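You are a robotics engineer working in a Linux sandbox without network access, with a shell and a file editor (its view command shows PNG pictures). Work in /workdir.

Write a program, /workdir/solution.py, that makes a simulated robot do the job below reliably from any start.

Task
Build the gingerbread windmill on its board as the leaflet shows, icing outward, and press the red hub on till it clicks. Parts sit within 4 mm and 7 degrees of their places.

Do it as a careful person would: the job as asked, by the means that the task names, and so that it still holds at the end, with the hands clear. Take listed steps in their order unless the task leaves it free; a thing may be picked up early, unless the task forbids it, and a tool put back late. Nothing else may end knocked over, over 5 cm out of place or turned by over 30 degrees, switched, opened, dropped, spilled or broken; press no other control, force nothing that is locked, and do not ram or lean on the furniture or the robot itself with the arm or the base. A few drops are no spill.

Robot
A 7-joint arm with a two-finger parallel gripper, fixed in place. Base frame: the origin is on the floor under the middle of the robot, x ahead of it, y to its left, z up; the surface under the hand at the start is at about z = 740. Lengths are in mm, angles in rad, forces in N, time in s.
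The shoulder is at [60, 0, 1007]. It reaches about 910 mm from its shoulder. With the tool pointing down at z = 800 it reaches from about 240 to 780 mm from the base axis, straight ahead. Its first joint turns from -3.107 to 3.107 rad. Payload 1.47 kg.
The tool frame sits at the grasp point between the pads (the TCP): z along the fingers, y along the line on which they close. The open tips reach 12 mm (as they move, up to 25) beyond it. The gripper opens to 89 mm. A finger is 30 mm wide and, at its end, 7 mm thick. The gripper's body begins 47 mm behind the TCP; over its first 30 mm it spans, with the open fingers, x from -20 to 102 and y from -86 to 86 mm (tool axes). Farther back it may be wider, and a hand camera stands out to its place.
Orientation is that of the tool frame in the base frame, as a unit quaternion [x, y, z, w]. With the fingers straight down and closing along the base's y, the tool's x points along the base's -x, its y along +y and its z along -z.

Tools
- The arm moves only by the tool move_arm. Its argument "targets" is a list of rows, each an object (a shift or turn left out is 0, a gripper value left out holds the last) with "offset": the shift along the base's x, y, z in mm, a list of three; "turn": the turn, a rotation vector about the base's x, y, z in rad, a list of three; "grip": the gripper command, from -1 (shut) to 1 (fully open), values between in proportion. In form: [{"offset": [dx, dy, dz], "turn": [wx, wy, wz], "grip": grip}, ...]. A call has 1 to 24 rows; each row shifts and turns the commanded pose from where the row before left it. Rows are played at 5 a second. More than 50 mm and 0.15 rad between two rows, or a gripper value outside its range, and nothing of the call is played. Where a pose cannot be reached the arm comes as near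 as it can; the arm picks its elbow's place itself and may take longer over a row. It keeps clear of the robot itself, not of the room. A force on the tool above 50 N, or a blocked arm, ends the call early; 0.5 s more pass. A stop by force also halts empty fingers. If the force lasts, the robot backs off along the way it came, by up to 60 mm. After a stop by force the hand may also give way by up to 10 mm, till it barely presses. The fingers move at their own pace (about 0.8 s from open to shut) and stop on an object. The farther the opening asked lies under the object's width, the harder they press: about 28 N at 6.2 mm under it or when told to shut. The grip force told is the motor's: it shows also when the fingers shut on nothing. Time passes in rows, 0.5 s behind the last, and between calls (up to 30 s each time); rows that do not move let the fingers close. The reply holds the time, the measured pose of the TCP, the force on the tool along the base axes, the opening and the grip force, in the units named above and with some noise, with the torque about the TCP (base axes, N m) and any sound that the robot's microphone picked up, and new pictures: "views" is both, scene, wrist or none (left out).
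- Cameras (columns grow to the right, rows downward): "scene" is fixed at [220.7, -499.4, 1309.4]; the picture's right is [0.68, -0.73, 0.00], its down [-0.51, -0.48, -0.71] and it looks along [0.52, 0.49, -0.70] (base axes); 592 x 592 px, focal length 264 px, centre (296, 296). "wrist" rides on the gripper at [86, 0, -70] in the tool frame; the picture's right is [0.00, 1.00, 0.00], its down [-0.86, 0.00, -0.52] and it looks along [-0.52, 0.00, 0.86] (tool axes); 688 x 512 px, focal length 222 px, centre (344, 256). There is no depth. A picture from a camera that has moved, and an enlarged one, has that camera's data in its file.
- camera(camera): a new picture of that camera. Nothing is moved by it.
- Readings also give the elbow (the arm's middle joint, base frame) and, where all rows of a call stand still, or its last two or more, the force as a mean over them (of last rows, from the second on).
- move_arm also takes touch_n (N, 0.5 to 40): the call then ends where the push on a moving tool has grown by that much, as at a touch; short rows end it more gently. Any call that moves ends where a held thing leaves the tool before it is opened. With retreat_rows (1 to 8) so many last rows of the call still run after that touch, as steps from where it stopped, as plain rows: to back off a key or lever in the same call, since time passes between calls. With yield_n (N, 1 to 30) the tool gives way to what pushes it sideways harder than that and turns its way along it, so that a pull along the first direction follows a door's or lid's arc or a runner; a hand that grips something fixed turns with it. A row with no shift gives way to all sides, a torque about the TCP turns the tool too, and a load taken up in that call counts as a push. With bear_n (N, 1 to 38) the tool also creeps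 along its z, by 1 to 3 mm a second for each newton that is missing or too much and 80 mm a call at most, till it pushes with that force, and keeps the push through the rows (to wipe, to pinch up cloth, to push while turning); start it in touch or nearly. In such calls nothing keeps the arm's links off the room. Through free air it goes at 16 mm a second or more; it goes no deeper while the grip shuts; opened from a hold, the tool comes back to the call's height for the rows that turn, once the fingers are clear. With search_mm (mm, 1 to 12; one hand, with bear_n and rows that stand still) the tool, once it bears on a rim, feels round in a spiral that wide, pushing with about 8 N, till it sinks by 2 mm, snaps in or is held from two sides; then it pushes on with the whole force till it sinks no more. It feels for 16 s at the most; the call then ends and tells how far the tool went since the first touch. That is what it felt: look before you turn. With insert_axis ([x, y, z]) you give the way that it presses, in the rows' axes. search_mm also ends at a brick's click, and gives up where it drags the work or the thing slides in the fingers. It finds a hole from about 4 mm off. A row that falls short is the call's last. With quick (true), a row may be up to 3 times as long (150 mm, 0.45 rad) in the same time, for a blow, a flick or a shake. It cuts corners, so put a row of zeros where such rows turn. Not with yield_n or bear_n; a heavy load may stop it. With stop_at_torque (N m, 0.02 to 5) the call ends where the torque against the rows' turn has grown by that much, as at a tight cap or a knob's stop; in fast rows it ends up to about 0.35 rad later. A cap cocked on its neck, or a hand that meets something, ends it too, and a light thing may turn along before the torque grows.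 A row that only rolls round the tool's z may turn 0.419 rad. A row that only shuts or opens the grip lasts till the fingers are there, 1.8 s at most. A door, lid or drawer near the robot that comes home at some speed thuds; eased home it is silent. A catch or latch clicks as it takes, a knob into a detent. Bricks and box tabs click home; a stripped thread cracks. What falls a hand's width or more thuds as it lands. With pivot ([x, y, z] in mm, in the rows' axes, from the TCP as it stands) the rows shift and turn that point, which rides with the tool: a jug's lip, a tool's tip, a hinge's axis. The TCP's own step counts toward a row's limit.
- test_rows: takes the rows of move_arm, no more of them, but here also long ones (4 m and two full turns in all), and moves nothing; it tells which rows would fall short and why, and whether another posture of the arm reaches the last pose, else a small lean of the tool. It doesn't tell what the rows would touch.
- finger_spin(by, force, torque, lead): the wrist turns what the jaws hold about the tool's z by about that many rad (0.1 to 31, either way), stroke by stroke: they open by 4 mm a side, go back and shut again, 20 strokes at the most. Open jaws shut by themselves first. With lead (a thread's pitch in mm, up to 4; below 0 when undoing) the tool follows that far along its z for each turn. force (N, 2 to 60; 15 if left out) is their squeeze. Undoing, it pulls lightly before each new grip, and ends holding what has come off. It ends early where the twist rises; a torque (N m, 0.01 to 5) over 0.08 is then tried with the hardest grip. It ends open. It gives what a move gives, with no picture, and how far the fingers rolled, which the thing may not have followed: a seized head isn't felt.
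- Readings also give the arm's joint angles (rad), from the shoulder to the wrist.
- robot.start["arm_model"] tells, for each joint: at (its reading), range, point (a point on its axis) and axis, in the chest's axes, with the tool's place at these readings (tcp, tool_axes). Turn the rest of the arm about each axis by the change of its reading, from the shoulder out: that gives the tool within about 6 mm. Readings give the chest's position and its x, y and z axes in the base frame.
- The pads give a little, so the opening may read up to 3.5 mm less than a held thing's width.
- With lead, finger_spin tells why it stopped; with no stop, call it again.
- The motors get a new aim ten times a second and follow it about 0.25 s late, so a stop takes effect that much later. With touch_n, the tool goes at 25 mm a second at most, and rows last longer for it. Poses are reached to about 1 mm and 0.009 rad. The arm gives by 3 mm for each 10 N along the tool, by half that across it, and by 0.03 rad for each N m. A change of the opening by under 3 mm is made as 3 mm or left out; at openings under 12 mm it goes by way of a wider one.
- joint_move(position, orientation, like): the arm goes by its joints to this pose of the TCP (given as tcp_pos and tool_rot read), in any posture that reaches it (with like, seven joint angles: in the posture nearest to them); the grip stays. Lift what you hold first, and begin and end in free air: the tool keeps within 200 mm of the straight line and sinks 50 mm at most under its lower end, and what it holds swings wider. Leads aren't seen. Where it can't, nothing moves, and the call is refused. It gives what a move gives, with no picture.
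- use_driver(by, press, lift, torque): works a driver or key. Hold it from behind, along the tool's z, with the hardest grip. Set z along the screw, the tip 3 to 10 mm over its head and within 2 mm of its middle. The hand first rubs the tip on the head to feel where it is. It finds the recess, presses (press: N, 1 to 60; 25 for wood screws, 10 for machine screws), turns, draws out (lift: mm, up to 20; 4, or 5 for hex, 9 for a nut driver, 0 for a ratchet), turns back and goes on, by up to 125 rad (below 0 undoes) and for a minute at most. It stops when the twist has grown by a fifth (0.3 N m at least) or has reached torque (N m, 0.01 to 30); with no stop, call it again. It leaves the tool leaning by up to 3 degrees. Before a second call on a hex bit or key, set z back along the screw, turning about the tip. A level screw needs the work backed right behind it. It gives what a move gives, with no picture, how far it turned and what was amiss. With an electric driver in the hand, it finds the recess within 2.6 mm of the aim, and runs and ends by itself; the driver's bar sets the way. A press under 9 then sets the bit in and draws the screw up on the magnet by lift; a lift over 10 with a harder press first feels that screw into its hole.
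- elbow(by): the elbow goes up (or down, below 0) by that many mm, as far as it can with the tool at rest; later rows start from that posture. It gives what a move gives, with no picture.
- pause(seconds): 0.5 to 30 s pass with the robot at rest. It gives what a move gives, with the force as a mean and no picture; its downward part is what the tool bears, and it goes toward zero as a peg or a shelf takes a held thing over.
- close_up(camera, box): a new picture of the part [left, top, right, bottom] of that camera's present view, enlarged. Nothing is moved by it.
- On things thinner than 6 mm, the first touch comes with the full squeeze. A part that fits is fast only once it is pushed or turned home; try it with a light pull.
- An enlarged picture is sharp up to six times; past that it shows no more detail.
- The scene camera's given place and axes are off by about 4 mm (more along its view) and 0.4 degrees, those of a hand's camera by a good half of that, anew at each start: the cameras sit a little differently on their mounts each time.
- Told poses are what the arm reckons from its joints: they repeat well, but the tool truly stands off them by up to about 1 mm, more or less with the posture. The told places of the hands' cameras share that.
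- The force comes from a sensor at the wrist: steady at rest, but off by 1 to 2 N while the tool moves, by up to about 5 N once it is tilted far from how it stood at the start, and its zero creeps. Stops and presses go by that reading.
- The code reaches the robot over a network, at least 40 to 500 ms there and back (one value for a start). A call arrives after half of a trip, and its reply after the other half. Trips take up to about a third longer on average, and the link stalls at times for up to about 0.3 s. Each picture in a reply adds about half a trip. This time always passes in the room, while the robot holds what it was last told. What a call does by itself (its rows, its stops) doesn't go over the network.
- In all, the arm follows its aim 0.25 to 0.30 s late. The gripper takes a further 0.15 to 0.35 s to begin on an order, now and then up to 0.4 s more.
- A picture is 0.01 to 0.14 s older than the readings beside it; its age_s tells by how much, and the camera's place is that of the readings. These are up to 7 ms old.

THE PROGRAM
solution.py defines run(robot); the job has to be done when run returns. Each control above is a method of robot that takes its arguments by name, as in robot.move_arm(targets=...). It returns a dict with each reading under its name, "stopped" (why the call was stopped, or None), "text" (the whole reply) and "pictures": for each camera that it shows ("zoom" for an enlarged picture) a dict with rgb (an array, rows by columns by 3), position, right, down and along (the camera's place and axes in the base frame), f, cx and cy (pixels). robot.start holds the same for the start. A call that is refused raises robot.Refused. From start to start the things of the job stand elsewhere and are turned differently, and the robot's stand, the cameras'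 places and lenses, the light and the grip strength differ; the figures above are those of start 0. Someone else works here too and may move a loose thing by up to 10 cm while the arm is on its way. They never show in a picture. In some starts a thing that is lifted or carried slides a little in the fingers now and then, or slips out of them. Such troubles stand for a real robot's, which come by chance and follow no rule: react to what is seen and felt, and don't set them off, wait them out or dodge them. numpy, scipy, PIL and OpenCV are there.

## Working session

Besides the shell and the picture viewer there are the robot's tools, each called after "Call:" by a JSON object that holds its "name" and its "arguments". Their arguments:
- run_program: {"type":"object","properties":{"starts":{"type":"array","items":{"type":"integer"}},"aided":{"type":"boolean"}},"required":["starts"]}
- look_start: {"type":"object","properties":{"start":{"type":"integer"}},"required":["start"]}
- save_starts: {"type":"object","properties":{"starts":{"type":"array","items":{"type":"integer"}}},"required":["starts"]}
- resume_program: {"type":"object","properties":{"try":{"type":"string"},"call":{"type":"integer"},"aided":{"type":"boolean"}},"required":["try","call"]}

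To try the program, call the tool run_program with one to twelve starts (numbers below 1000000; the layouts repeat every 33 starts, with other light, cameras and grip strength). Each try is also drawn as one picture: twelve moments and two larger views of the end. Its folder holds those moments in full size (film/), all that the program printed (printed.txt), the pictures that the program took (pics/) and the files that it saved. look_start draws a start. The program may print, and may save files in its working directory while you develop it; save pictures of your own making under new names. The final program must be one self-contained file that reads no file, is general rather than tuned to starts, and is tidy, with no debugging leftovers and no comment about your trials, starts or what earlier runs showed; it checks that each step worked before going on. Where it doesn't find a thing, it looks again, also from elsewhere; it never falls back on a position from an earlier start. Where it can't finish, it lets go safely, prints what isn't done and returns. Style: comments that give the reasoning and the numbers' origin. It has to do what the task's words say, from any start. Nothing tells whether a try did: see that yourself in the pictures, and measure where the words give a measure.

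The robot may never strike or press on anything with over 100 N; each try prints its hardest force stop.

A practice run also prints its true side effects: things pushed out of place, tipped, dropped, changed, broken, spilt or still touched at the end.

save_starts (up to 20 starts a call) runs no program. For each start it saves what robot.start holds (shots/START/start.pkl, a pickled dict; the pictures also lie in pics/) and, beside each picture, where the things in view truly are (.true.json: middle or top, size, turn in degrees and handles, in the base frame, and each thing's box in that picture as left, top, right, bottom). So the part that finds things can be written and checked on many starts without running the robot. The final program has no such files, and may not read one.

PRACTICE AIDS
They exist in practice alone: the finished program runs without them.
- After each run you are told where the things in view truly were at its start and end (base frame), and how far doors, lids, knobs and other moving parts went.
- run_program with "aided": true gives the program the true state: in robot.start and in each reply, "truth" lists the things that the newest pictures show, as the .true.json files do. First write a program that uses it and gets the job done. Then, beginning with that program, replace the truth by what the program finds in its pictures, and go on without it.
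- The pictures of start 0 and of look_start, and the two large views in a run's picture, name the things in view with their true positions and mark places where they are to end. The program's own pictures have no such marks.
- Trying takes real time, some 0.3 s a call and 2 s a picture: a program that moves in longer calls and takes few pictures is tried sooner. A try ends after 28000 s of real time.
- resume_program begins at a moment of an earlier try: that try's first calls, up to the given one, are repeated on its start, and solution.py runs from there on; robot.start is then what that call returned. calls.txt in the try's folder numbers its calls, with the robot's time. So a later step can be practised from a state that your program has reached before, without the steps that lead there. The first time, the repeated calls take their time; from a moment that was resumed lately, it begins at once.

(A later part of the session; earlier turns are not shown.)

```bash
cd /workdir && cat src/f_arm.py src/g_rig.py
```

```text
# ------------------------------------------------------------- hand and arm

def reach_of_tips(opening):
    """How far the tips stand beyond the TCP: the fingers swing outward and back as they open."""
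    return float(np.interp(opening, (20, 45, 70, 89), (25, 23.5, 18, 12)))


@functools.lru_cache(maxsize=None)
def hand_boxes(opening):
    """The hand as boxes (pose in the tool frame, half sizes), from the pads to the camera."""
    def box(x, y, z):
        low, high = np.sort([x, y, z], 1).T
        return pose((low + high) / 2), (high - low) / 2

    def link(a, b, half_width):
        a, b = np.r_[0, a], np.r_[0, b]
        return frame((a + b) / 2, EX, b - a), np.array([half_width, 7, np.linalg.norm(b - a) / 2 + 5])

    inner, tip = opening / 2, reach_of_tips(opening)
    boxes = [box((-15, 15), (side * inner, side * (inner + 7)), (tip - 38, tip)) for side in (1, -1)]
    boxes += [box((-8, 8), (side * inner, side * (inner + 13.5)), (tip - 40, tip - 8)) for side in (1, -1)]
    for side in (1, -1):
        knuckle = (side * (inner + 11), tip - 45)
        boxes += [link(knuckle, (side * (inner + 40), tip - 68), 8), link(knuckle, (side * 14, -58), 14),
                  link((side * (inner + 40), tip - 68), (side * 40, -78), 8)]
    boxes += [box((-21, 27), (-51, 51), (-85, -47)), box((-25, 30), (-51, 51), (-110, -85)),
              box((-42, 42), (-45, 45), (-170, -100)),
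              box((-58, -20), (-16, 16), (-120, -78)), box((30, 80), (-10, 10), (-130, -90)),
              box((68, 108), (-24, 24), (-105, -61))]
    return np.array([T for T, _ in boxes]), np.array([half for _, half in boxes])


@functools.lru_cache(maxsize=None)
def hand_solid(opening, whole):
    """The hand as it hides things; its own camera has the last five boxes round it or behind it."""
    solid = Solid()
    for T, half in list(zip(*hand_boxes(opening)))[:None if whole else -5]:
        solid.box(*np.c_[-half, half], "hand", T)
    return solid.done()


def box_distance(places, halves, points):
    """The least distance from any of the points to any of the boxes; below 0 inside."""
    if len(points) == 0:
        return np.inf
    beyond = np.abs((points - places[:, None, :3, 3]) @ places[:, :3, :3]) - halves[:, None]
    return float(np.min(np.linalg.norm(np.maximum(beyond, 0), axis=-1) + np.minimum(beyond.max(-1), 0)))


class Arm:
    """The arm's kinematics, for many postures at once."""

    MARGIN = 0.12       # rad that are kept from the joints' limits
    STRETCH = 0.50      # the least bend of the elbow joint; the arm is fully stretched at about 0.39
    LEAN_BACK = -0.60   # the upper arm leans back no farther: no camera shows what stands behind the robot

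    def __init__(self, start):
        model, chest = start["arm_model"], frame(start["chest position"], *np.array(start["chest axes"])[[0, 2]])
        self.at = np.array(model["at"])
        self.low, self.high = (np.array(model["range"]) + (self.MARGIN, -self.MARGIN)).T
        self.low[[1, 3]] = self.LEAN_BACK, self.STRETCH
        self.points, self.axes = apply(chest, model["point"]), unit(model["axis"]) @ chest[:3, :3].T
        self.tool = chest @ frame(model["tcp"], *np.array(model["tool_axes"])[[0, 2]])
        self.cross = np.cross(np.eye(3), self.axes[:, None])
        self.shoulder = self.points[0]

    def forward(self, q):
        """The tool's pose, and a point and the direction of each joint's axis."""
        angle = (q - self.at)[..., None, None]
        turns = np.eye(3) + np.sin(angle) * self.cross + (1 - np.cos(angle)) * (self.cross @ self.cross)
        T = np.tile(np.eye(4), (len(q), 1, 1))
        points, axes = np.empty((2, len(q), 7, 3))
        for k, point in enumerate(self.points):
            R = T[:, :3, :3]
            points[:, k], axes[:, k] = R @ point + T[:, :3, 3], R @ self.axes[k]
            T[:, :3, :3] = R @ turns[:, k]
            T[:, :3, 3] = points[:, k] - T[:, :3, :3] @ point
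        return T @ self.tool, points, axes

    def chain(self, q):
        """The line through the links: shoulder, elbow, two wrist joints and the back of the hand."""
        T, joints, _ = self.forward(q)
        return np.concatenate([joints[:, [1, 3, 5, 6]], T[:, None, :3, 3] - 200 * T[:, None, :3, 2]], 1)

    def solid(self, q):
        solid, line = Solid(), self.chain(q[None])[0]
        for a, b in zip(line, line[1:]):
            length = np.linalg.norm(b - a)
            solid.lathe([(0, -35), (55, -35), (55, length + 35), (0, length + 35)], frame(a, (1, 2, 3), b - a), "hand", 8)
        return solid.done()

    def follow(self, goals, q, rounds=30):
        """Postures near q that reach the goals, and which of them do (damped least squares)."""
        q, busy = np.clip(q, self.low, self.high), np.arange(len(q))
        for _ in range(rounds):
            T, points, axes = self.forward(q[busy])
            turn = Rotation.from_matrix(goals[busy, :3, :3] @ T[:, :3, :3].transpose(0, 2, 1)).as_rotvec()
            error = np.c_[(goals[busy, :3, 3] - T[:, :3, 3]) / 300, turn]
            size = np.linalg.norm(error, axis=1)
            J = np.concatenate([np.cross(axes, T[:, None, :3, 3] - points) / 300, axes], 2)
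            pull = (J @ error[..., None])[..., 0]
            J[((q[busy] <= self.low) & (pull < 0)) | ((q[busy] >= self.high) & (pull > 0))] = 0
            damping = np.eye(6) * (1e-4 + 0.05 * size ** 2)[:, None, None]
            step = (J @ np.linalg.solve(J.transpose(0, 2, 1) @ J + damping, error[..., None]))[..., 0]
            step *= np.minimum(1, 0.5 / (np.abs(step).max(1) + 1e-9))[:, None]
            q[busy] = np.clip(q[busy] + step, self.low, self.high)
            busy = busy[size > 1e-3]
            if len(busy) == 0:
                break
        return q, ~np.isin(np.arange(len(q)), busy)

    @staticmethod
    def drawn_in(q):
        """A posture with the same bearing and roll in which the hand hangs high, 450 mm from the shoulder."""
        return np.array([q[0] + 0.5 * q[2], -0.15, 0, 1.65, 0, 1.55, q[6]])

    def strain(self, q):
        """How awkward postures are: elbow off to the side, arm stretched, joints near their limits."""
        near_limit = np.maximum(0.45 - np.minimum(q - self.low, self.high - q), 0)
        straight_wrist = np.maximum(0.5 - np.abs(q[:, 5] + 0.2), 0)
        return (0.5 * q[:, 2] ** 2 + 0.1 * q[:, 4] ** 2 + np.sum(near_limit ** 2 * (5, 1, 5, 10, 5, 5, 10), 1)
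                + 3 * straight_wrist ** 2)

    def postures(self, goals):
        """The easiest posture for each goal, out of several beginnings, and its strain (inf: out of reach)."""
        best, strain = np.zeros((len(goals), 7)), np.full(len(goals), np.inf)
        wrist = goals[:, :3, 3] - 250 * goals[:, :3, 2] - self.shoulder
        bearing = np.arctan2(wrist[:, 1], wrist[:, 0])
        roll = (bearing - np.arctan2(goals[:, 1, 0], goals[:, 0, 0]) + np.pi) % (2 * np.pi) - np.pi
        for swing, other_way in ((0, 0), (0, 1), (0.7, 0), (-0.7, 0)):
            q = np.tile([0, 0.2, swing, 1.4, 0, 1.2, 0], (len(goals), 1))
            q[:, 0], q[:, 6] = bearing - 0.5 * swing, roll - other_way * 2 * np.pi * np.sign(roll)
            todo = np.flatnonzero((strain > 0.4) & (np.linalg.norm(wrist, axis=1) < 760))
            if len(todo):
                q, reached = self.follow(goals[todo], q[todo])
                better = reached & (self.strain(q) < strain[todo])
                best[todo[better]], strain[todo[better]] = q[better], self.strain(q)[better]
        return best, strain

# ---------------------------------------------------------- moving and seeing

TABLE = 740         # height of the table's top, as given


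class Trouble(Exception):
    """A step has not worked out; the message says how."""


class Dropped(Trouble):
    """The part has left the fingers."""


def spread(shift, turn):
    """Six spreads, from those of the shift (mm) and of the turn (degrees)."""
    return np.r_[np.broadcast_to(shift, 3), np.broadcast_to(turn, 3) * DEG]


class Rig:
    """The robot, with what it knows of the things round it."""

    def __init__(self, robot):
        self.robot, self.arm = robot, Arm(robot.start)
        self.wrist, self.scene = (Camera(name, robot.start["pictures"][name]) for name in ("wrist", "scene"))
        self.things = []        # all that stands on the table or is held
        self.held = None
        self.hold = Body("hold", None, np.eye(4), HAND)     # sits between the pads and carries the held part
        self.read(robot.start)

    def read(self, reply):
        self.tool = pose(reply["tcp_pos"], Rotation.from_quat(reply["tool_rot"]).as_rotvec())
        self.q, self.opening = np.array(reply["joint angles"]), reply["opening"]
        self.force, self.stopped, self.text = np.array(reply["ft_force"]), reply["stopped"], reply["text"]
        # The pads give by up to 3.5 mm, so jaws that have shut farther than that are empty.
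        if self.held and self.opening < self.held.width - 4:
            raise Dropped(f"the {self.let_go().name} slipped out of the fingers")

    def let_go(self):
        part, self.held = self.held, None
        part.place, part.parent = part.at(self.tool), None
        return part

    # Keeping clear

    def cloud(self, but=(), near=None, within=400):
        """Surface points of the things that stand about."""
        clouds = [np.zeros((0, 3))]
        for thing in self.things:
            if thing not in but and thing is not self.held:
                clouds.append(apply(thing.at(), thing.solid.cloud))
        points = np.vstack(clouds)
        return points if near is None else points[np.linalg.norm(points - near, axis=1) < within]

    def hand_room(self, tool, opening, cloud, load=None, enough=25):
        """The room (counted up to `enough`) round the hand and its load, to a cloud and to the table."""
        places, halves = hand_boxes(round(opening))
        if load is not None:
            solid, place = load
            places = np.r_[places, [place @ pose(solid.middle)]]
            halves = np.r_[halves, [(solid.high - solid.low) / 2]]
        extent = np.einsum("kij,kj->ki", np.abs(places[:, :3, :3]), halves) + enough
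        points = apply(inv(tool), cloud)
        points = points[np.all((points > (places[:, :3, 3] - extent).min(0))
                               & (points < (places[:, :3, 3] + extent).max(0)), 1)]
        placed = tool @ places
        lowest = np.min(placed[:, 2, 3] - np.sum(np.abs(placed[:, 2, :3]) * halves, 1))
        # Only the fingers are known to a millimetre; all else has to keep 4 mm more.
        return min(enough, lowest - TABLE, box_distance(places[:4], halves[:4], points),
                   box_distance(places[4:], halves[4:], points) - 4)

    def arm_room(self, q, cloud):
        """The same for the links from the elbow to the flange, which are some 60 mm in radius."""
        chain = self.arm.chain(q)[:, 1:]
        line = np.linspace(chain[:, :-1], chain[:, 1:], 8).reshape(-1, 3)
        cloud = cloud[cloud[:, 2] > line[:, 2].min() - 100]
        nearest = cKDTree(cloud).query(line)[0].min() if len(cloud) else np.inf
        return min(nearest, line[:, 2].min() - TABLE) - 60

    def load(self):
        return self.held and (self.held.solid, self.held.at(np.eye(4)))

    def free(self, tools, margin):
        cloud = self.cloud()
        return all(self.hand_room(T, self.opening, cloud, self.load(), margin + 1) >= margin for T in tools)

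    # Moving

    def glide(self, *legs, **options):
        """Go along straight legs (goal, mm a row). Tells whether nothing stopped the tool."""
        rows, at = [], self.tool
        for goal, pace in legs:
            shift, turn = goal[:3, 3] - at[:3, 3], turn_of(goal @ inv(at))
            count = int(np.ceil(max(np.linalg.norm(shift) / pace, np.linalg.norm(turn) / min(0.12, pace / 150), 1e-3)))
            rows += [dict(offset=(shift / count).tolist(), turn=(turn / count).tolist())] * count
            at = goal
        for first in range(0, len(rows), 24):
            self.read(self.robot.move_arm(targets=rows[first:first + 24], **options))
            if self.stopped:
                return False
        return True

    def jaws(self, opening):
        """The opening follows the command in proportion, from 0 to 89 mm."""
        self.read(self.robot.move_arm(targets=[dict(grip=float(np.clip(opening / 44.5 - 1, -1, 1)))]))

    def perches(self, tool, q, cloud):
        """A chain of poses (with postures) that leads up and away from the things, by free straight steps."""
        def room(T):
            return self.hand_room(T, self.opening, cloud, self.load(), 40)

        chain = [(tool, q)]
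        while len(chain) < 8:
            tool, q = chain[-1]
            inward, margin = unit((self.arm.shoulder - tool[:3, 3]) * (1, 1, 0)), min(room(tool) - 1, 8)
            ways = unit([EZ, EZ + inward, EZ - inward, EZ + np.cross(EZ, inward), EZ - np.cross(EZ, inward),
                         inward + EZ / 4, EZ + 0.4 * inward, EZ - 0.4 * inward, -tool[:3, 2]])
            goals = np.array([shifted(tool, way * 45) for way in ways])
            postures, reached = self.arm.follow(goals, np.tile(q, (len(goals), 1)))
            reached &= np.abs(postures - q).max(1) < 0.7
            worth = np.array([room(T) for T in goals]) + 25 * ways[:, 2] - 10 * self.arm.strain(postures)
            for k in np.argsort(-worth):
                if reached[k] and all(room(between(tool, goals[k], share)) >= margin for share in (0.2, 0.45, 0.7, 1)):
                    chain.append((goals[k], postures[k]))
                    break
            else:
                break
        return chain

    def swing_is_free(self, a, b, cloud):
        """Joints that turn evenly from a to b must keep 25 mm all round; the model is good to 6 mm."""
        q = np.linspace(a, b, 2 + int(np.abs(b - a).max() / 0.05))
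        tools = self.arm.forward(q)[0]
        return all(self.hand_room(T, self.opening, cloud, self.load(), 30) > 25
                   for T in tools[np.argsort(tools[:, 2, 3])]) and self.arm_room(q, cloud) > 25

    def travel(self, goal, q):
        """Go to a pose and posture: out of the near things in lines, over by the joints, in again in lines."""
        cloud = self.cloud()[::3]
        starts, ends = self.perches(self.tool, self.q, cloud), self.perches(goal, q, cloud)
        pairs = sorted(itertools.product(range(len(starts)), range(len(ends))), key=sum)
        for detour, (i, j) in itertools.product((False, True), pairs):
            a, b = starts[i][1], ends[j][1]
            stops = [a, self.arm.drawn_in(a), self.arm.drawn_in(b), b] if detour else [a, b]
            if all(self.swing_is_free(*leg, cloud) for leg in zip(stops, stops[1:])):
                break
        else:
            raise Trouble("there is no free way for the arm")
        self.follow(starts[1:i + 1])
        for stop in stops[1:-1]:
            self.swing(self.arm.forward(stop[None])[0][0], stop)
        self.swing(*ends[j])
        self.follow(ends[:j][::-1])

    def follow(self, perches):
        if not self.glide(*[(tool, 25) for tool, _ in perches]):
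            raise Trouble(f"the arm was stopped on its way ({self.stopped})")

    def swing(self, goal, q, depth=0):
        """A move by the joints; one that strays far from the straight line is made in halves."""
        tools = self.arm.forward(np.linspace(self.q, q, 9))[0][:, :3, 3]
        stray = np.linalg.norm(tools - np.linspace(tools[0], tools[-1], 9), axis=1).max()
        try:
            if stray > 160 or tools[:, 2].min() < min(tools[0, 2], tools[-1, 2]) - 35:
                raise self.robot.Refused("too wide a swing")
            self.read(self.robot.joint_move(position=goal[:3, 3].tolist(), like=q.tolist(),
                                            orientation=Rotation.from_matrix(goal[:3, :3]).as_quat().tolist()))
        except self.robot.Refused as refusal:
            if depth == 3:
                raise Trouble(f"the arm cannot make a move ({refusal})")
            half = (self.q + q) / 2
            self.swing(self.arm.forward(half[None])[0][0], half, depth + 1)
            self.swing(goal, q, depth + 1)
        if self.stopped:
            raise Trouble(f"the arm was stopped on its way ({self.stopped})")

    def visit(self, tools, margin=30):
        """Go to the best of some free poses; earlier ones are preferred. Tells whether there was one."""
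        tools = np.array(tools)
        q, strain = self.arm.postures(tools)
        cost = strain + 0.03 * np.arange(len(q)) + 0.05 * np.abs(q - self.q).max(1)
        for k in np.argsort(cost)[:np.isfinite(cost).sum()]:
            if self.free([tools[k]], margin) and self.arm_room(q[[k]], self.cloud()) > 30:
                self.travel(tools[k], q[k])
                return True
        return False

    # Seeing

    def aimed(self, point, bearing, slope, distance):
        """The tool's pose that has the camera look at a point along a bearing, `slope` off straight down."""
        sight = level(bearing) * np.sin(slope) - EZ * np.cos(slope)
        return frame(point - sight * distance, level(bearing - np.pi / 2), sight) @ inv(MOUNT)

    def picture(self, points=None, camera=None):
        """A picture, enlarged (six times at most) to as much as holds the given points."""
        camera = camera or self.wrist
        size = camera.size
        if points is not None:
            p = apply(inv(camera.at(self.tool)), points)
            pixels = np.clip(p[:, :2] / np.maximum(p[:, 2:], 10) * camera.f + size / 2, 0, size)
            half = size * np.clip(np.max((np.ptp(pixels, axis=0) + 20) / size), 1 / 6, 1) / 2
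            middle = np.clip((pixels.min(0) + pixels.max(0)) / 2, half, size - half)
        if points is None or half[0] > 0.45 * size[0]:
            picture = self.robot.camera(camera=camera.name)["pictures"][camera.name]
        else:
            box = np.r_[middle - half, middle + half].tolist()
            picture = self.robot.close_up(camera=camera.name, box=box)["pictures"]["zoom"]
        robot = [Body("hand", hand_solid(round(self.opening), camera is self.scene), np.eye(4), HAND)]
        if camera is self.scene:
            robot.append(Body("arm", self.arm.solid(self.q), np.eye(4)))
        return View(picture, camera, self.tool, robot)

    def hiding(self, view):
        return self.things + view.robot

    def fit(self, views, seen, free, **options):
        return Fit(views, seen, free, self.hiding, **options)
```

```bash
cd /workdir && cat src/h_find.py src/i_grasp.py src/j_survey.py
```

```text
# ------------------------------------------------------------ finding things

def feature(view, name):
    """For each pixel, 0 to 1: a stuff's colour, or a local contrast that no colour cast changes."""
    logs = np.log(cv2.GaussianBlur(view.rgb, (0, 0), 0.7) + 6)
    light, patch = logs.mean(-1), np.ones((11, 11), np.uint8)
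    if name == "bluish":
        blue = logs[..., 2] - logs[..., 0]
        return np.clip((cv2.morphologyEx(blue, cv2.MORPH_TOPHAT, patch) - 0.05) / 0.15, 0, 1) * (
            blue > np.median(blue))
    dark = np.clip((cv2.morphologyEx(light, cv2.MORPH_BLACKHAT, patch) - 0.05) / 0.3, 0, 1)
    if name == "dark":
        return dark
    if name == "print":
        paper = likeness(cv2.dilate(view.rgb, patch), STUFFS.index("paper"))
        return paper * np.minimum(8 * cv2.blur(dark, (21, 21)), 1)
    alike = likeness(cv2.GaussianBlur(view.rgb, (0, 0), 0.7), STUFFS.index(name))
    if name == "sack":      # marzipan is yellower (0.15 on this scale) than the trays' wood (0.07)
        return alike * np.clip((logs @ np.float32([-1, 2, -1]) - 0.08) / 0.05, 0, 1)
    return alike


class Chart:
    """What some views show, laid onto level planes, but for what known bodies hide."""

    def __init__(self, views, known, centre, reach, cell):
        self.views, self.cell = views, cell
        steps = np.arange(-reach, reach + 1, cell)
        self.grid = np.stack(np.meshgrid(centre[0] + steps, centre[1] + steps, [0.0]), -1)[:, :, 0]
        self.clear = [np.float32(view.render(known(view))[1] < 0) for view in views]
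        self.features, self.layers = {}, {}

    def layer(self, name, z):
        if name not in self.features:
            self.features[name] = [np.float32(feature(view, name)) for view in self.views]
        if (name, z) not in self.layers:
            total, weight = 0, 0
            for view, image, clear in zip(self.views, self.features[name], self.clear):
                pixels, depth = view.project(self.grid + EZ * z)
                blur = max(0.5, 0.5 * self.cell * view.f / np.median(np.abs(depth)))
                both = view.sample(cv2.GaussianBlur(np.dstack([image * clear, clear]), (0, 0), blur), pixels)
                both *= view.inside(pixels, depth)[..., None]
                total, weight = total + both[..., 0], weight + both[..., 1]
            self.layers[name, z] = np.float32(total / np.maximum(weight, 0.5))
        return self.layers[name, z]

    def search(self, marks, floor, turns, count=1, apart=60):
        """The level poses on a floor at which marks (feature, points, weight) fit best, with their scores."""
        size = int(max(np.linalg.norm(points[:, :2], axis=1).max() for _, points, _ in marks) / self.cell) + 2
        best, best_yaw = np.full((2,) + self.grid.shape[:2], -np.inf)
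        for yaw in np.arange(turns) * 2 * np.pi / turns:
            kernels = collections.defaultdict(lambda: np.zeros((2 * size + 1,) * 2, np.float32))
            for name, points, weight in marks:
                x, y, z = np.round(apply(pose(turn=EZ * yaw), points) / self.cell / (1, 1, 3)).astype(int).T
                for height in np.unique(z):
                    here = z == height
                    np.add.at(kernels[name, floor + 3 * self.cell * height], (y[here] + size, x[here] + size),
                              weight / len(points))
            score = sum(cv2.filter2D(self.layer(*key), -1, kernel, borderType=cv2.BORDER_CONSTANT)
                        for key, kernel in kernels.items())
            best_yaw[score > best] = yaw
            best = np.maximum(best, score)
        found = []
        for _ in range(count):
            at = np.unravel_index(best.argmax(), best.shape)
            found.append((best[at], pose(self.grid[at] + EZ * floor, EZ * best_yaw[at])))
            best[np.linalg.norm(self.grid - self.grid[at], axis=-1) < apart] = -np.inf
        return found


def patch(x, y, z=0, step=8):
    """Points all over a level rectangle."""
    return np.array(list(itertools.product(*(np.linspace(a, b, 1 + int((b - a) / step)) for a, b in (x, y)), [z])))


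def rim(x, y, z=0):
    """Points round a level rectangle of these half sizes."""
    return np.vstack([patch((-x, x), (s * y, s * y), z, 4) for s in (1, -1)]
                     + [patch((s * x, s * x), (-y, y), z, 4) for s in (1, -1)])


def board_marks():
    """Blue rails on blank icing, inside a dark rim."""
    rails = SOLIDS["board"].cloud[SOLIDS["board"].cloud[:, 2] > 4][::4]
    icing = patch((-135, 135), (-95, 95))
    blank = icing[cKDTree(rails).query(icing)[0] > 14]
    return [("bluish", rails, 1), ("bluish", blank, -1), ("dark", rim(149, 109), 0.7), ("dark", blank, -0.7)]


def rack_pose(packing, kind):
    height, pitch = RESTING.get(kind, (0, 0))
    return pose((*packing[kind], height), EX * pitch)


def tray_marks(packing):
    """Wood with the biscuits standing on it, and no wood round it."""
    biscuits = np.vstack([apply(rack_pose(packing, kind), SOLIDS[kind].cloud[::12])
                          for kind in ("wall", "gable", "roof")])
    biscuits = biscuits[biscuits[:, 2] < 80]
    other_way = biscuits * (-1, -1, 1)
    return [("wood", patch((-135, 135), (-146, 146), step=15), 1), ("wood", rim(160, 171), -1),
            ("bread", biscuits, 1), ("bread", other_way, -0.5)]


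def leaflet_marks():
    """The lower part of a printed sheet, with bare table before it and beside it."""
    sheet = patch((-195, 195), (10, 100), step=15)
    sheet[:, 2] = sheet[:, 1] * 257 / 140
    beside = np.vstack([patch((s * 235, s * 235), (0, 50)) for s in (1, -1)])
    beside[:, 2] = beside[:, 1] * 257 / 140
    return [("print", sheet, 1), ("print", patch((-195, 195), (-45, -25), step=15), -0.7), ("print", beside, -0.3)]


def sack_marks():
    return [("sack", patch((-6, 6), (-6, 6), 16, 3), 1), ("sack", rim(27, 27, 16), -1)]

# ------------------------------------------------------- choosing the grasps

# pose: the tool in the part's frame; width: of the part between the pads; depth: how far the tips pass its top.
Grasp = collections.namedtuple("Grasp", "cost pose width depth")
# A way to take a part or to set it down: the part's pose, and the shift that frees it from its rack or seat.
Berth = collections.namedtuple("Berth", "cost pose out tag", defaults=[None])
Stance = collections.namedtuple("Stance", "cost berth q")
Plan = collections.namedtuple("Plan", "cost grasp pick drop")

PLAY = 10           # the jaws stand this much wider than the part when they come and go
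STANDOFF = 12       # free way left before a part or a seat, for the last look
ACROSS = pose(turn=EZ * np.pi / 2)


def pinches(solid, contact, width, plane, tilts, depths, step):
    """Grasps that close along y of `plane`, on `contact` points that lie in its x and z.

    The tool comes from above, tilted within that plane. A grasp is better the more of the contact
    the pads cover, the shorter the lever of the part's weight, and the more upright the tool.
    """
    found = []
    palm = [a[-6:] for a in hand_boxes(round(width))]
    for tilt, side in itertools.product(tilts, (1, -1)):
        base = plane @ pose(turn=EY * tilt * DEG) @ frame((0, 0, 0), side * EX, -EZ)
        across, _, along = apply(inv(base), contact).T
        body = apply(inv(base), solid.cloud[::2])
        for x, depth in itertools.product(np.arange(-90, 91, step), depths):
            strip = np.abs(across - x) < 14
            if not strip.any():
                continue
            tip = along[strip].min() + depth
            tcp = np.array([x, 0, tip - reach_of_tips(width)])
            covered = strip & (along < tip - 1)
            if covered.any() and box_distance(*palm, body - tcp) > 5:
                lever = np.linalg.norm((contact[covered].mean(0) - contact.mean(0))[:2])
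                off_centre = across[covered].mean() - x
                # The camera sees the part's foot better when the tilt brings the camera down.
                cost = (0.5 * (tilt / 45) ** 2 + 0.3 * (lever / 50) ** 2 + 0.3 * (off_centre / 10) ** 2
                        + 0.004 * max(-side * tilt, 0))
                top = body[np.abs(body[:, 0] - x) < 20, 2].min()
                found.append((covered.sum(), cost, base @ pose(tcp), tip - top))
    most = max(f[0] for f in found)
    return sorted((Grasp(cost + 1.5 * (1 - n / most) ** 2, T, width, depth) for n, cost, T, depth in found
                   if n > 0.18 * most), key=lambda g: g.cost)


def face_points(solid):
    """Points all over the middle plane of a biscuit."""
    loops = [np.float32(loop[:, [0, 2]]) for loop in next(f for f in solid.faces if f[1][1] < -0.99)[0]]
    grid = patch(*np.c_[solid.low, solid.high][[0, 2]], step=2)[:, :2]
    return np.array([(x, 0, z) for x, z in grid if sum(cv2.pointPolygonTest(p, (x, z), False) > 0 for p in loops) == 1])


@functools.lru_cache(maxsize=None)
def grasps_of(kind):
    """Biscuits are taken by their faces, round parts across their axis."""
    if kind == "hub ends":
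        disc = patch((-12, 12), (-12, 12), step=1.5)[:, [0, 2, 1]]
        disc = disc[np.linalg.norm(disc, axis=1) < 11] - 8 * EY
        return pinches(SOLIDS["hub"], disc, 16, pose(-8 * EY), [0], (9, 10), 30)
    solid = SOLIDS[kind]
    if kind == "sack":
        return pinches(solid, np.linspace(3 * EZ, 20 * EZ, 18), 28, FLAT, (0, 20, 35, 50, 60), (11, 15, 19), 10)
    if kind in ("axle", "hub", "stick"):
        ends, width, depths = dict(axle=((-COLLAR, 0), 24, (8, 13)), hub=((-15, 0), 24, (9, 14)),
                                   stick=((-50, 50), 16, (3.5, 5, 8)))[kind]
        return pinches(solid, np.linspace(*ends, 30)[:, None] * EY, width, ACROSS, range(-40, 41, 10), depths,
                       15 if kind == "stick" else 3)
    return pinches(solid, face_points(solid), 2 * HALF, FLAT, range(-60, 61, 15), (14, 19, 24, 30), 10)


def backed(tool, grasp):
    """The tool drawn back along its fingers till they are clear of the part."""
    return tool @ pose(-EZ * (grasp.depth + STANDOFF))


class End:
    """One end of a carry. Tells how well each grasp serves there, and keeps what it has worked out."""

    def __init__(self, rig, berths, but):
        self.rig, self.berths, self.reachable, self.best = rig, berths, {}, {}
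        cloud = rig.cloud(but)
        distance = np.linalg.norm(cloud - berths[0].pose[:3, 3], axis=1)
        self.coarse = cloud[::4]
        self.near = np.vstack([cloud[distance < 130], self.coarse[(distance[::4] >= 130) & (distance[::4] < 400)]])

    def reach(self, grasps):
        """Find the berths at which the arm can come, go and free the part, the easiest first."""
        grasps, arm = [g for g in grasps if id(g) not in self.reachable], self.rig.arm
        pairs = list(itertools.product(grasps, self.berths))
        if not pairs:
            return
        tools = np.array([berth.pose @ grasp.pose for grasp, berth in pairs])
        q, cost = arm.postures(tools)
        for others in ([backed(T, grasp) for T, (grasp, _) in zip(tools, pairs)],
                       [shifted(T, berth.out) for T, (_, berth) in zip(tools, pairs)]):
            alive = np.flatnonzero(np.isfinite(cost))
            if len(alive):
                there, reached = arm.follow(np.array(others)[alive], q[alive])
                steady = reached & (np.abs(there - q[alive]).max(1) < 1)
                cost[alive] = np.where(steady, np.maximum(cost[alive], arm.strain(there)), np.inf)
        found = [Stance(c + berth.cost, berth, posture) for c, (_, berth), posture in zip(cost, pairs, q)]
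        for k, grasp in enumerate(grasps):
            self.reachable[id(grasp)] = sorted(found[k * len(self.berths):][:len(self.berths)], key=lambda s: s.cost)

    def least(self, grasp):
        return self.reachable[id(grasp)][0].cost

    def stance(self, grasp):
        """The cheapest stance once tight places are paid for; it costs infinity if there is none."""
        if id(grasp) not in self.best:
            best = Stance(np.inf, None, None)
            for stance in self.reachable[id(grasp)]:
                if stance.cost >= best.cost:
                    break
                room = self.room(grasp, stance.berth)
                cost = stance.cost + 0.8 * (1 - room / 6) ** 2
                if room >= 0.7 and cost < best.cost and self.rig.arm_room(stance.q[None], self.coarse) > 20:
                    best = stance._replace(cost=cost)
            self.best[id(grasp)] = best
        return self.best[id(grasp)]

    def room(self, grasp, berth):
        tool, gape, room = berth.pose @ grasp.pose, grasp.width + PLAY, 6
        for T, opening in ([(tool, gape), (tool, grasp.width)]
                           + [(between(tool, backed(tool, grasp), s), gape) for s in (0.5, 1)]
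                           + [(shifted(tool, berth.out * s), grasp.width) for s in (0.3, 0.6, 1)]):
            room = self.rig.hand_room(T, opening, self.near, enough=room)
            if room < 0.7:
                break
        return room


def plan(grasps, pick, drop):
    """The cheapest grasp that serves at both ends; the plan costs infinity if there is none."""
    best = Plan(np.inf, None, None, None)
    for first in range(0, len(grasps), 12):
        # Savings of under 0.3 are not worth a longer search.
        batch = [g for g in grasps[first:first + 12] if g.cost < best.cost - 0.3]
        pick.reach(batch)
        drop.reach(batch)
        for grasp in batch:
            if grasp.cost + pick.least(grasp) + drop.least(grasp) < best.cost:
                if grasp.cost + pick.least(grasp) + drop.stance(grasp).cost < best.cost:
                    here, there = pick.stance(grasp), drop.stance(grasp)
                    best = min(best, Plan(grasp.cost + here.cost + there.cost, grasp, here, there), key=lambda p: p.cost)
    return best

# -------------------------------------------------------- surveying the table

BOARD_TOP, TRAY_TOP = TABLE + 14, TABLE + 8


class Survey:
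    """Finds the board, the trays with their parts, the leaflet and the sacks."""

    def __init__(self, rig):
        self.rig, self.views = rig, []
        self.board, self.leaflet, self.trays, self.parts = None, None, [], []

    def sweep(self, bearings, radius):
        """Look down from 500 mm, which is above all that stands on the table."""
        rig = self.rig
        for bearing in np.array(bearings) * DEG:
            spot = rig.arm.shoulder * (1, 1, 0) + level(bearing) * radius + EZ * TABLE
            if rig.visit([rig.aimed(spot, bearing, -slope * DEG, 500) for slope in (6, 12, 18, 24)]):
                self.views.append(rig.picture())

    def begin(self):
        rig = self.rig
        rig.jaws(89)
        rig.glide((shifted(rig.tool, EZ * max(1, TABLE + 370 - rig.tool[2, 3])), 45))
        for bearings, radius in (((-35, 25, 85), 400), ((115, 55, -5, -65), 480), ((-50, 10, 70), 300)):
            self.sweep(bearings, radius)
            rig.things = []
            if self.find_board() and self.find_trays() and self.find_leaflet():
                break
        if not self.trays:
            raise Trouble("the board and the two trays were not found")
        self.parts += self.find_sacks(2)
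        side = rig.picture(apply(self.board.at(), self.board.solid.corners), rig.scene)
        self.balance([side], self.board)
        self.calibrate()
        rig.fit([side], [self.board], {rig.scene: spread((4, 4, 6), 0.4)})

    def chart(self, cell):
        return Chart(self.views, self.rig.hiding, self.board.at()[:3, 3], 750, cell)

    def balance(self, views, board):
        """The board's icing tells the colour of the light; the tints are given for icing at a grey of 185."""
        icing = np.vstack([view.rgb[view.render([board] + view.robot)[2] == STUFFS.index("icing")] for view in views])
        if len(icing) > 500:
            cast = np.float32(np.median(icing, 0) / 185)
            views[0].mount.white = views[0].mount.white * cast
            for view in views:
                view.rgb /= cast

    def find_board(self):
        rig = self.rig
        chart = Chart(self.views, rig.hiding, rig.arm.shoulder, 900, 6)
        for _, place in chart.search(board_marks(), BOARD_TOP, 120, 2):
            board = Body("board", SOLIDS["board"], place)
            self.balance(self.views, board)
            if rig.fit(self.views, [board], {board: spread((5, 5, 1), (0, 0, 2))}).support[board] > 0.4:
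                self.board = board
                rig.things.append(board)
                return True
        return False

    def find_trays(self):
        """The two trays look much alike, so they are told apart as a pair."""
        rig, chart = self.rig, self.chart(8)
        found = [chart.search(tray_marks(packing), TRAY_TOP, 72, 2, 250) for packing in PACKING]
        pair = max((p for p in itertools.product(*found) if gap(p[0][1], p[1][1])[0] > 250),
                   key=lambda p: p[0][0] + p[1][0])
        if min(score for score, _ in pair) < 0.9:
            return False
        self.trays, self.parts = [], []
        for solid, packing, (_, place) in zip(TRAYS, PACKING, pair):
            tray = Body("tray", solid, place)
            self.trays.append(tray)
            self.parts += [Body(kind, SOLIDS[kind], rack_pose(packing, kind), tray) for kind in packing]
        rig.things += self.trays + self.parts
        self.fit_trays(spread((6, 6, 1), (0, 0, 2.5)))
        return True

    def fit_trays(self, doubt):
        for tray in self.trays:
            self.rig.fit(self.views, [thing for thing in self.rig.things if thing.rides_on(tray)], {tray: doubt})

    def find_leaflet(self):
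        rig, found = self.rig, []
        for score, place in self.chart(8).search(leaflet_marks(), TRAY_TOP, 72, 3, 150):
            if gap(place, self.board.at())[0] < 450:
                leaflet = Body("leaflet", LEAFLET, place)
                fit = rig.fit(self.views, [leaflet], {leaflet: spread((15, 10, 1), (0, 0, 3))})
                if fit.support[leaflet] > 0.45:
                    found.append((score + fit.support[leaflet] * min(1, fit.length[leaflet] / 400), leaflet))
        if found:
            self.leaflet = max(found, key=lambda f: f[0])[1]
            rig.things.append(self.leaflet)
        return bool(found)

    def find_sacks(self, count):
        rig = self.rig
        chart = Chart(self.views, lambda view: [t for t in rig.hiding(view) if t not in self.trays],
                      self.board.at()[:3, 3], 750, 4)
        sacks = [Body("sack", SOLIDS["sack"], shifted(place, -4 * EZ))
                 for score, place in chart.search(sack_marks(), TABLE + 4, 1, count, 30) if score > 0.5]
        rig.things += sacks
        return sacks

    def calibrate(self):
        """The camera's true place on the hand: the bare board must lie still when seen from all sides."""
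        rig, board, views = self.rig, self.board, []
        middle = board.at()[:3, 3]
        ahead = heading(middle - rig.arm.shoulder)
        for turn, slope in ((0, 5), (80, 35), (180, 30), (-80, 35), (0, 45)):
            if rig.visit([rig.aimed(middle, ahead + (turn + aside) * DEG, slope * DEG, distance)
                          for distance in (210, 260, 320) for aside in (0, 25, -25)]):
                views.append(rig.picture())
        fit = rig.fit(views, [board], {board: spread((4, 4, 1.5), (0.1, 0.1, 1)), rig.wrist: spread(2.5, 0.25)}, passes=4)
        if len(views) < 3 or fit.support[board] < 0.5:
            raise Trouble("the board was not seen well enough to set up the camera")
        self.fit_trays(spread((3, 3, 0.5), (0, 0, 1)))
```

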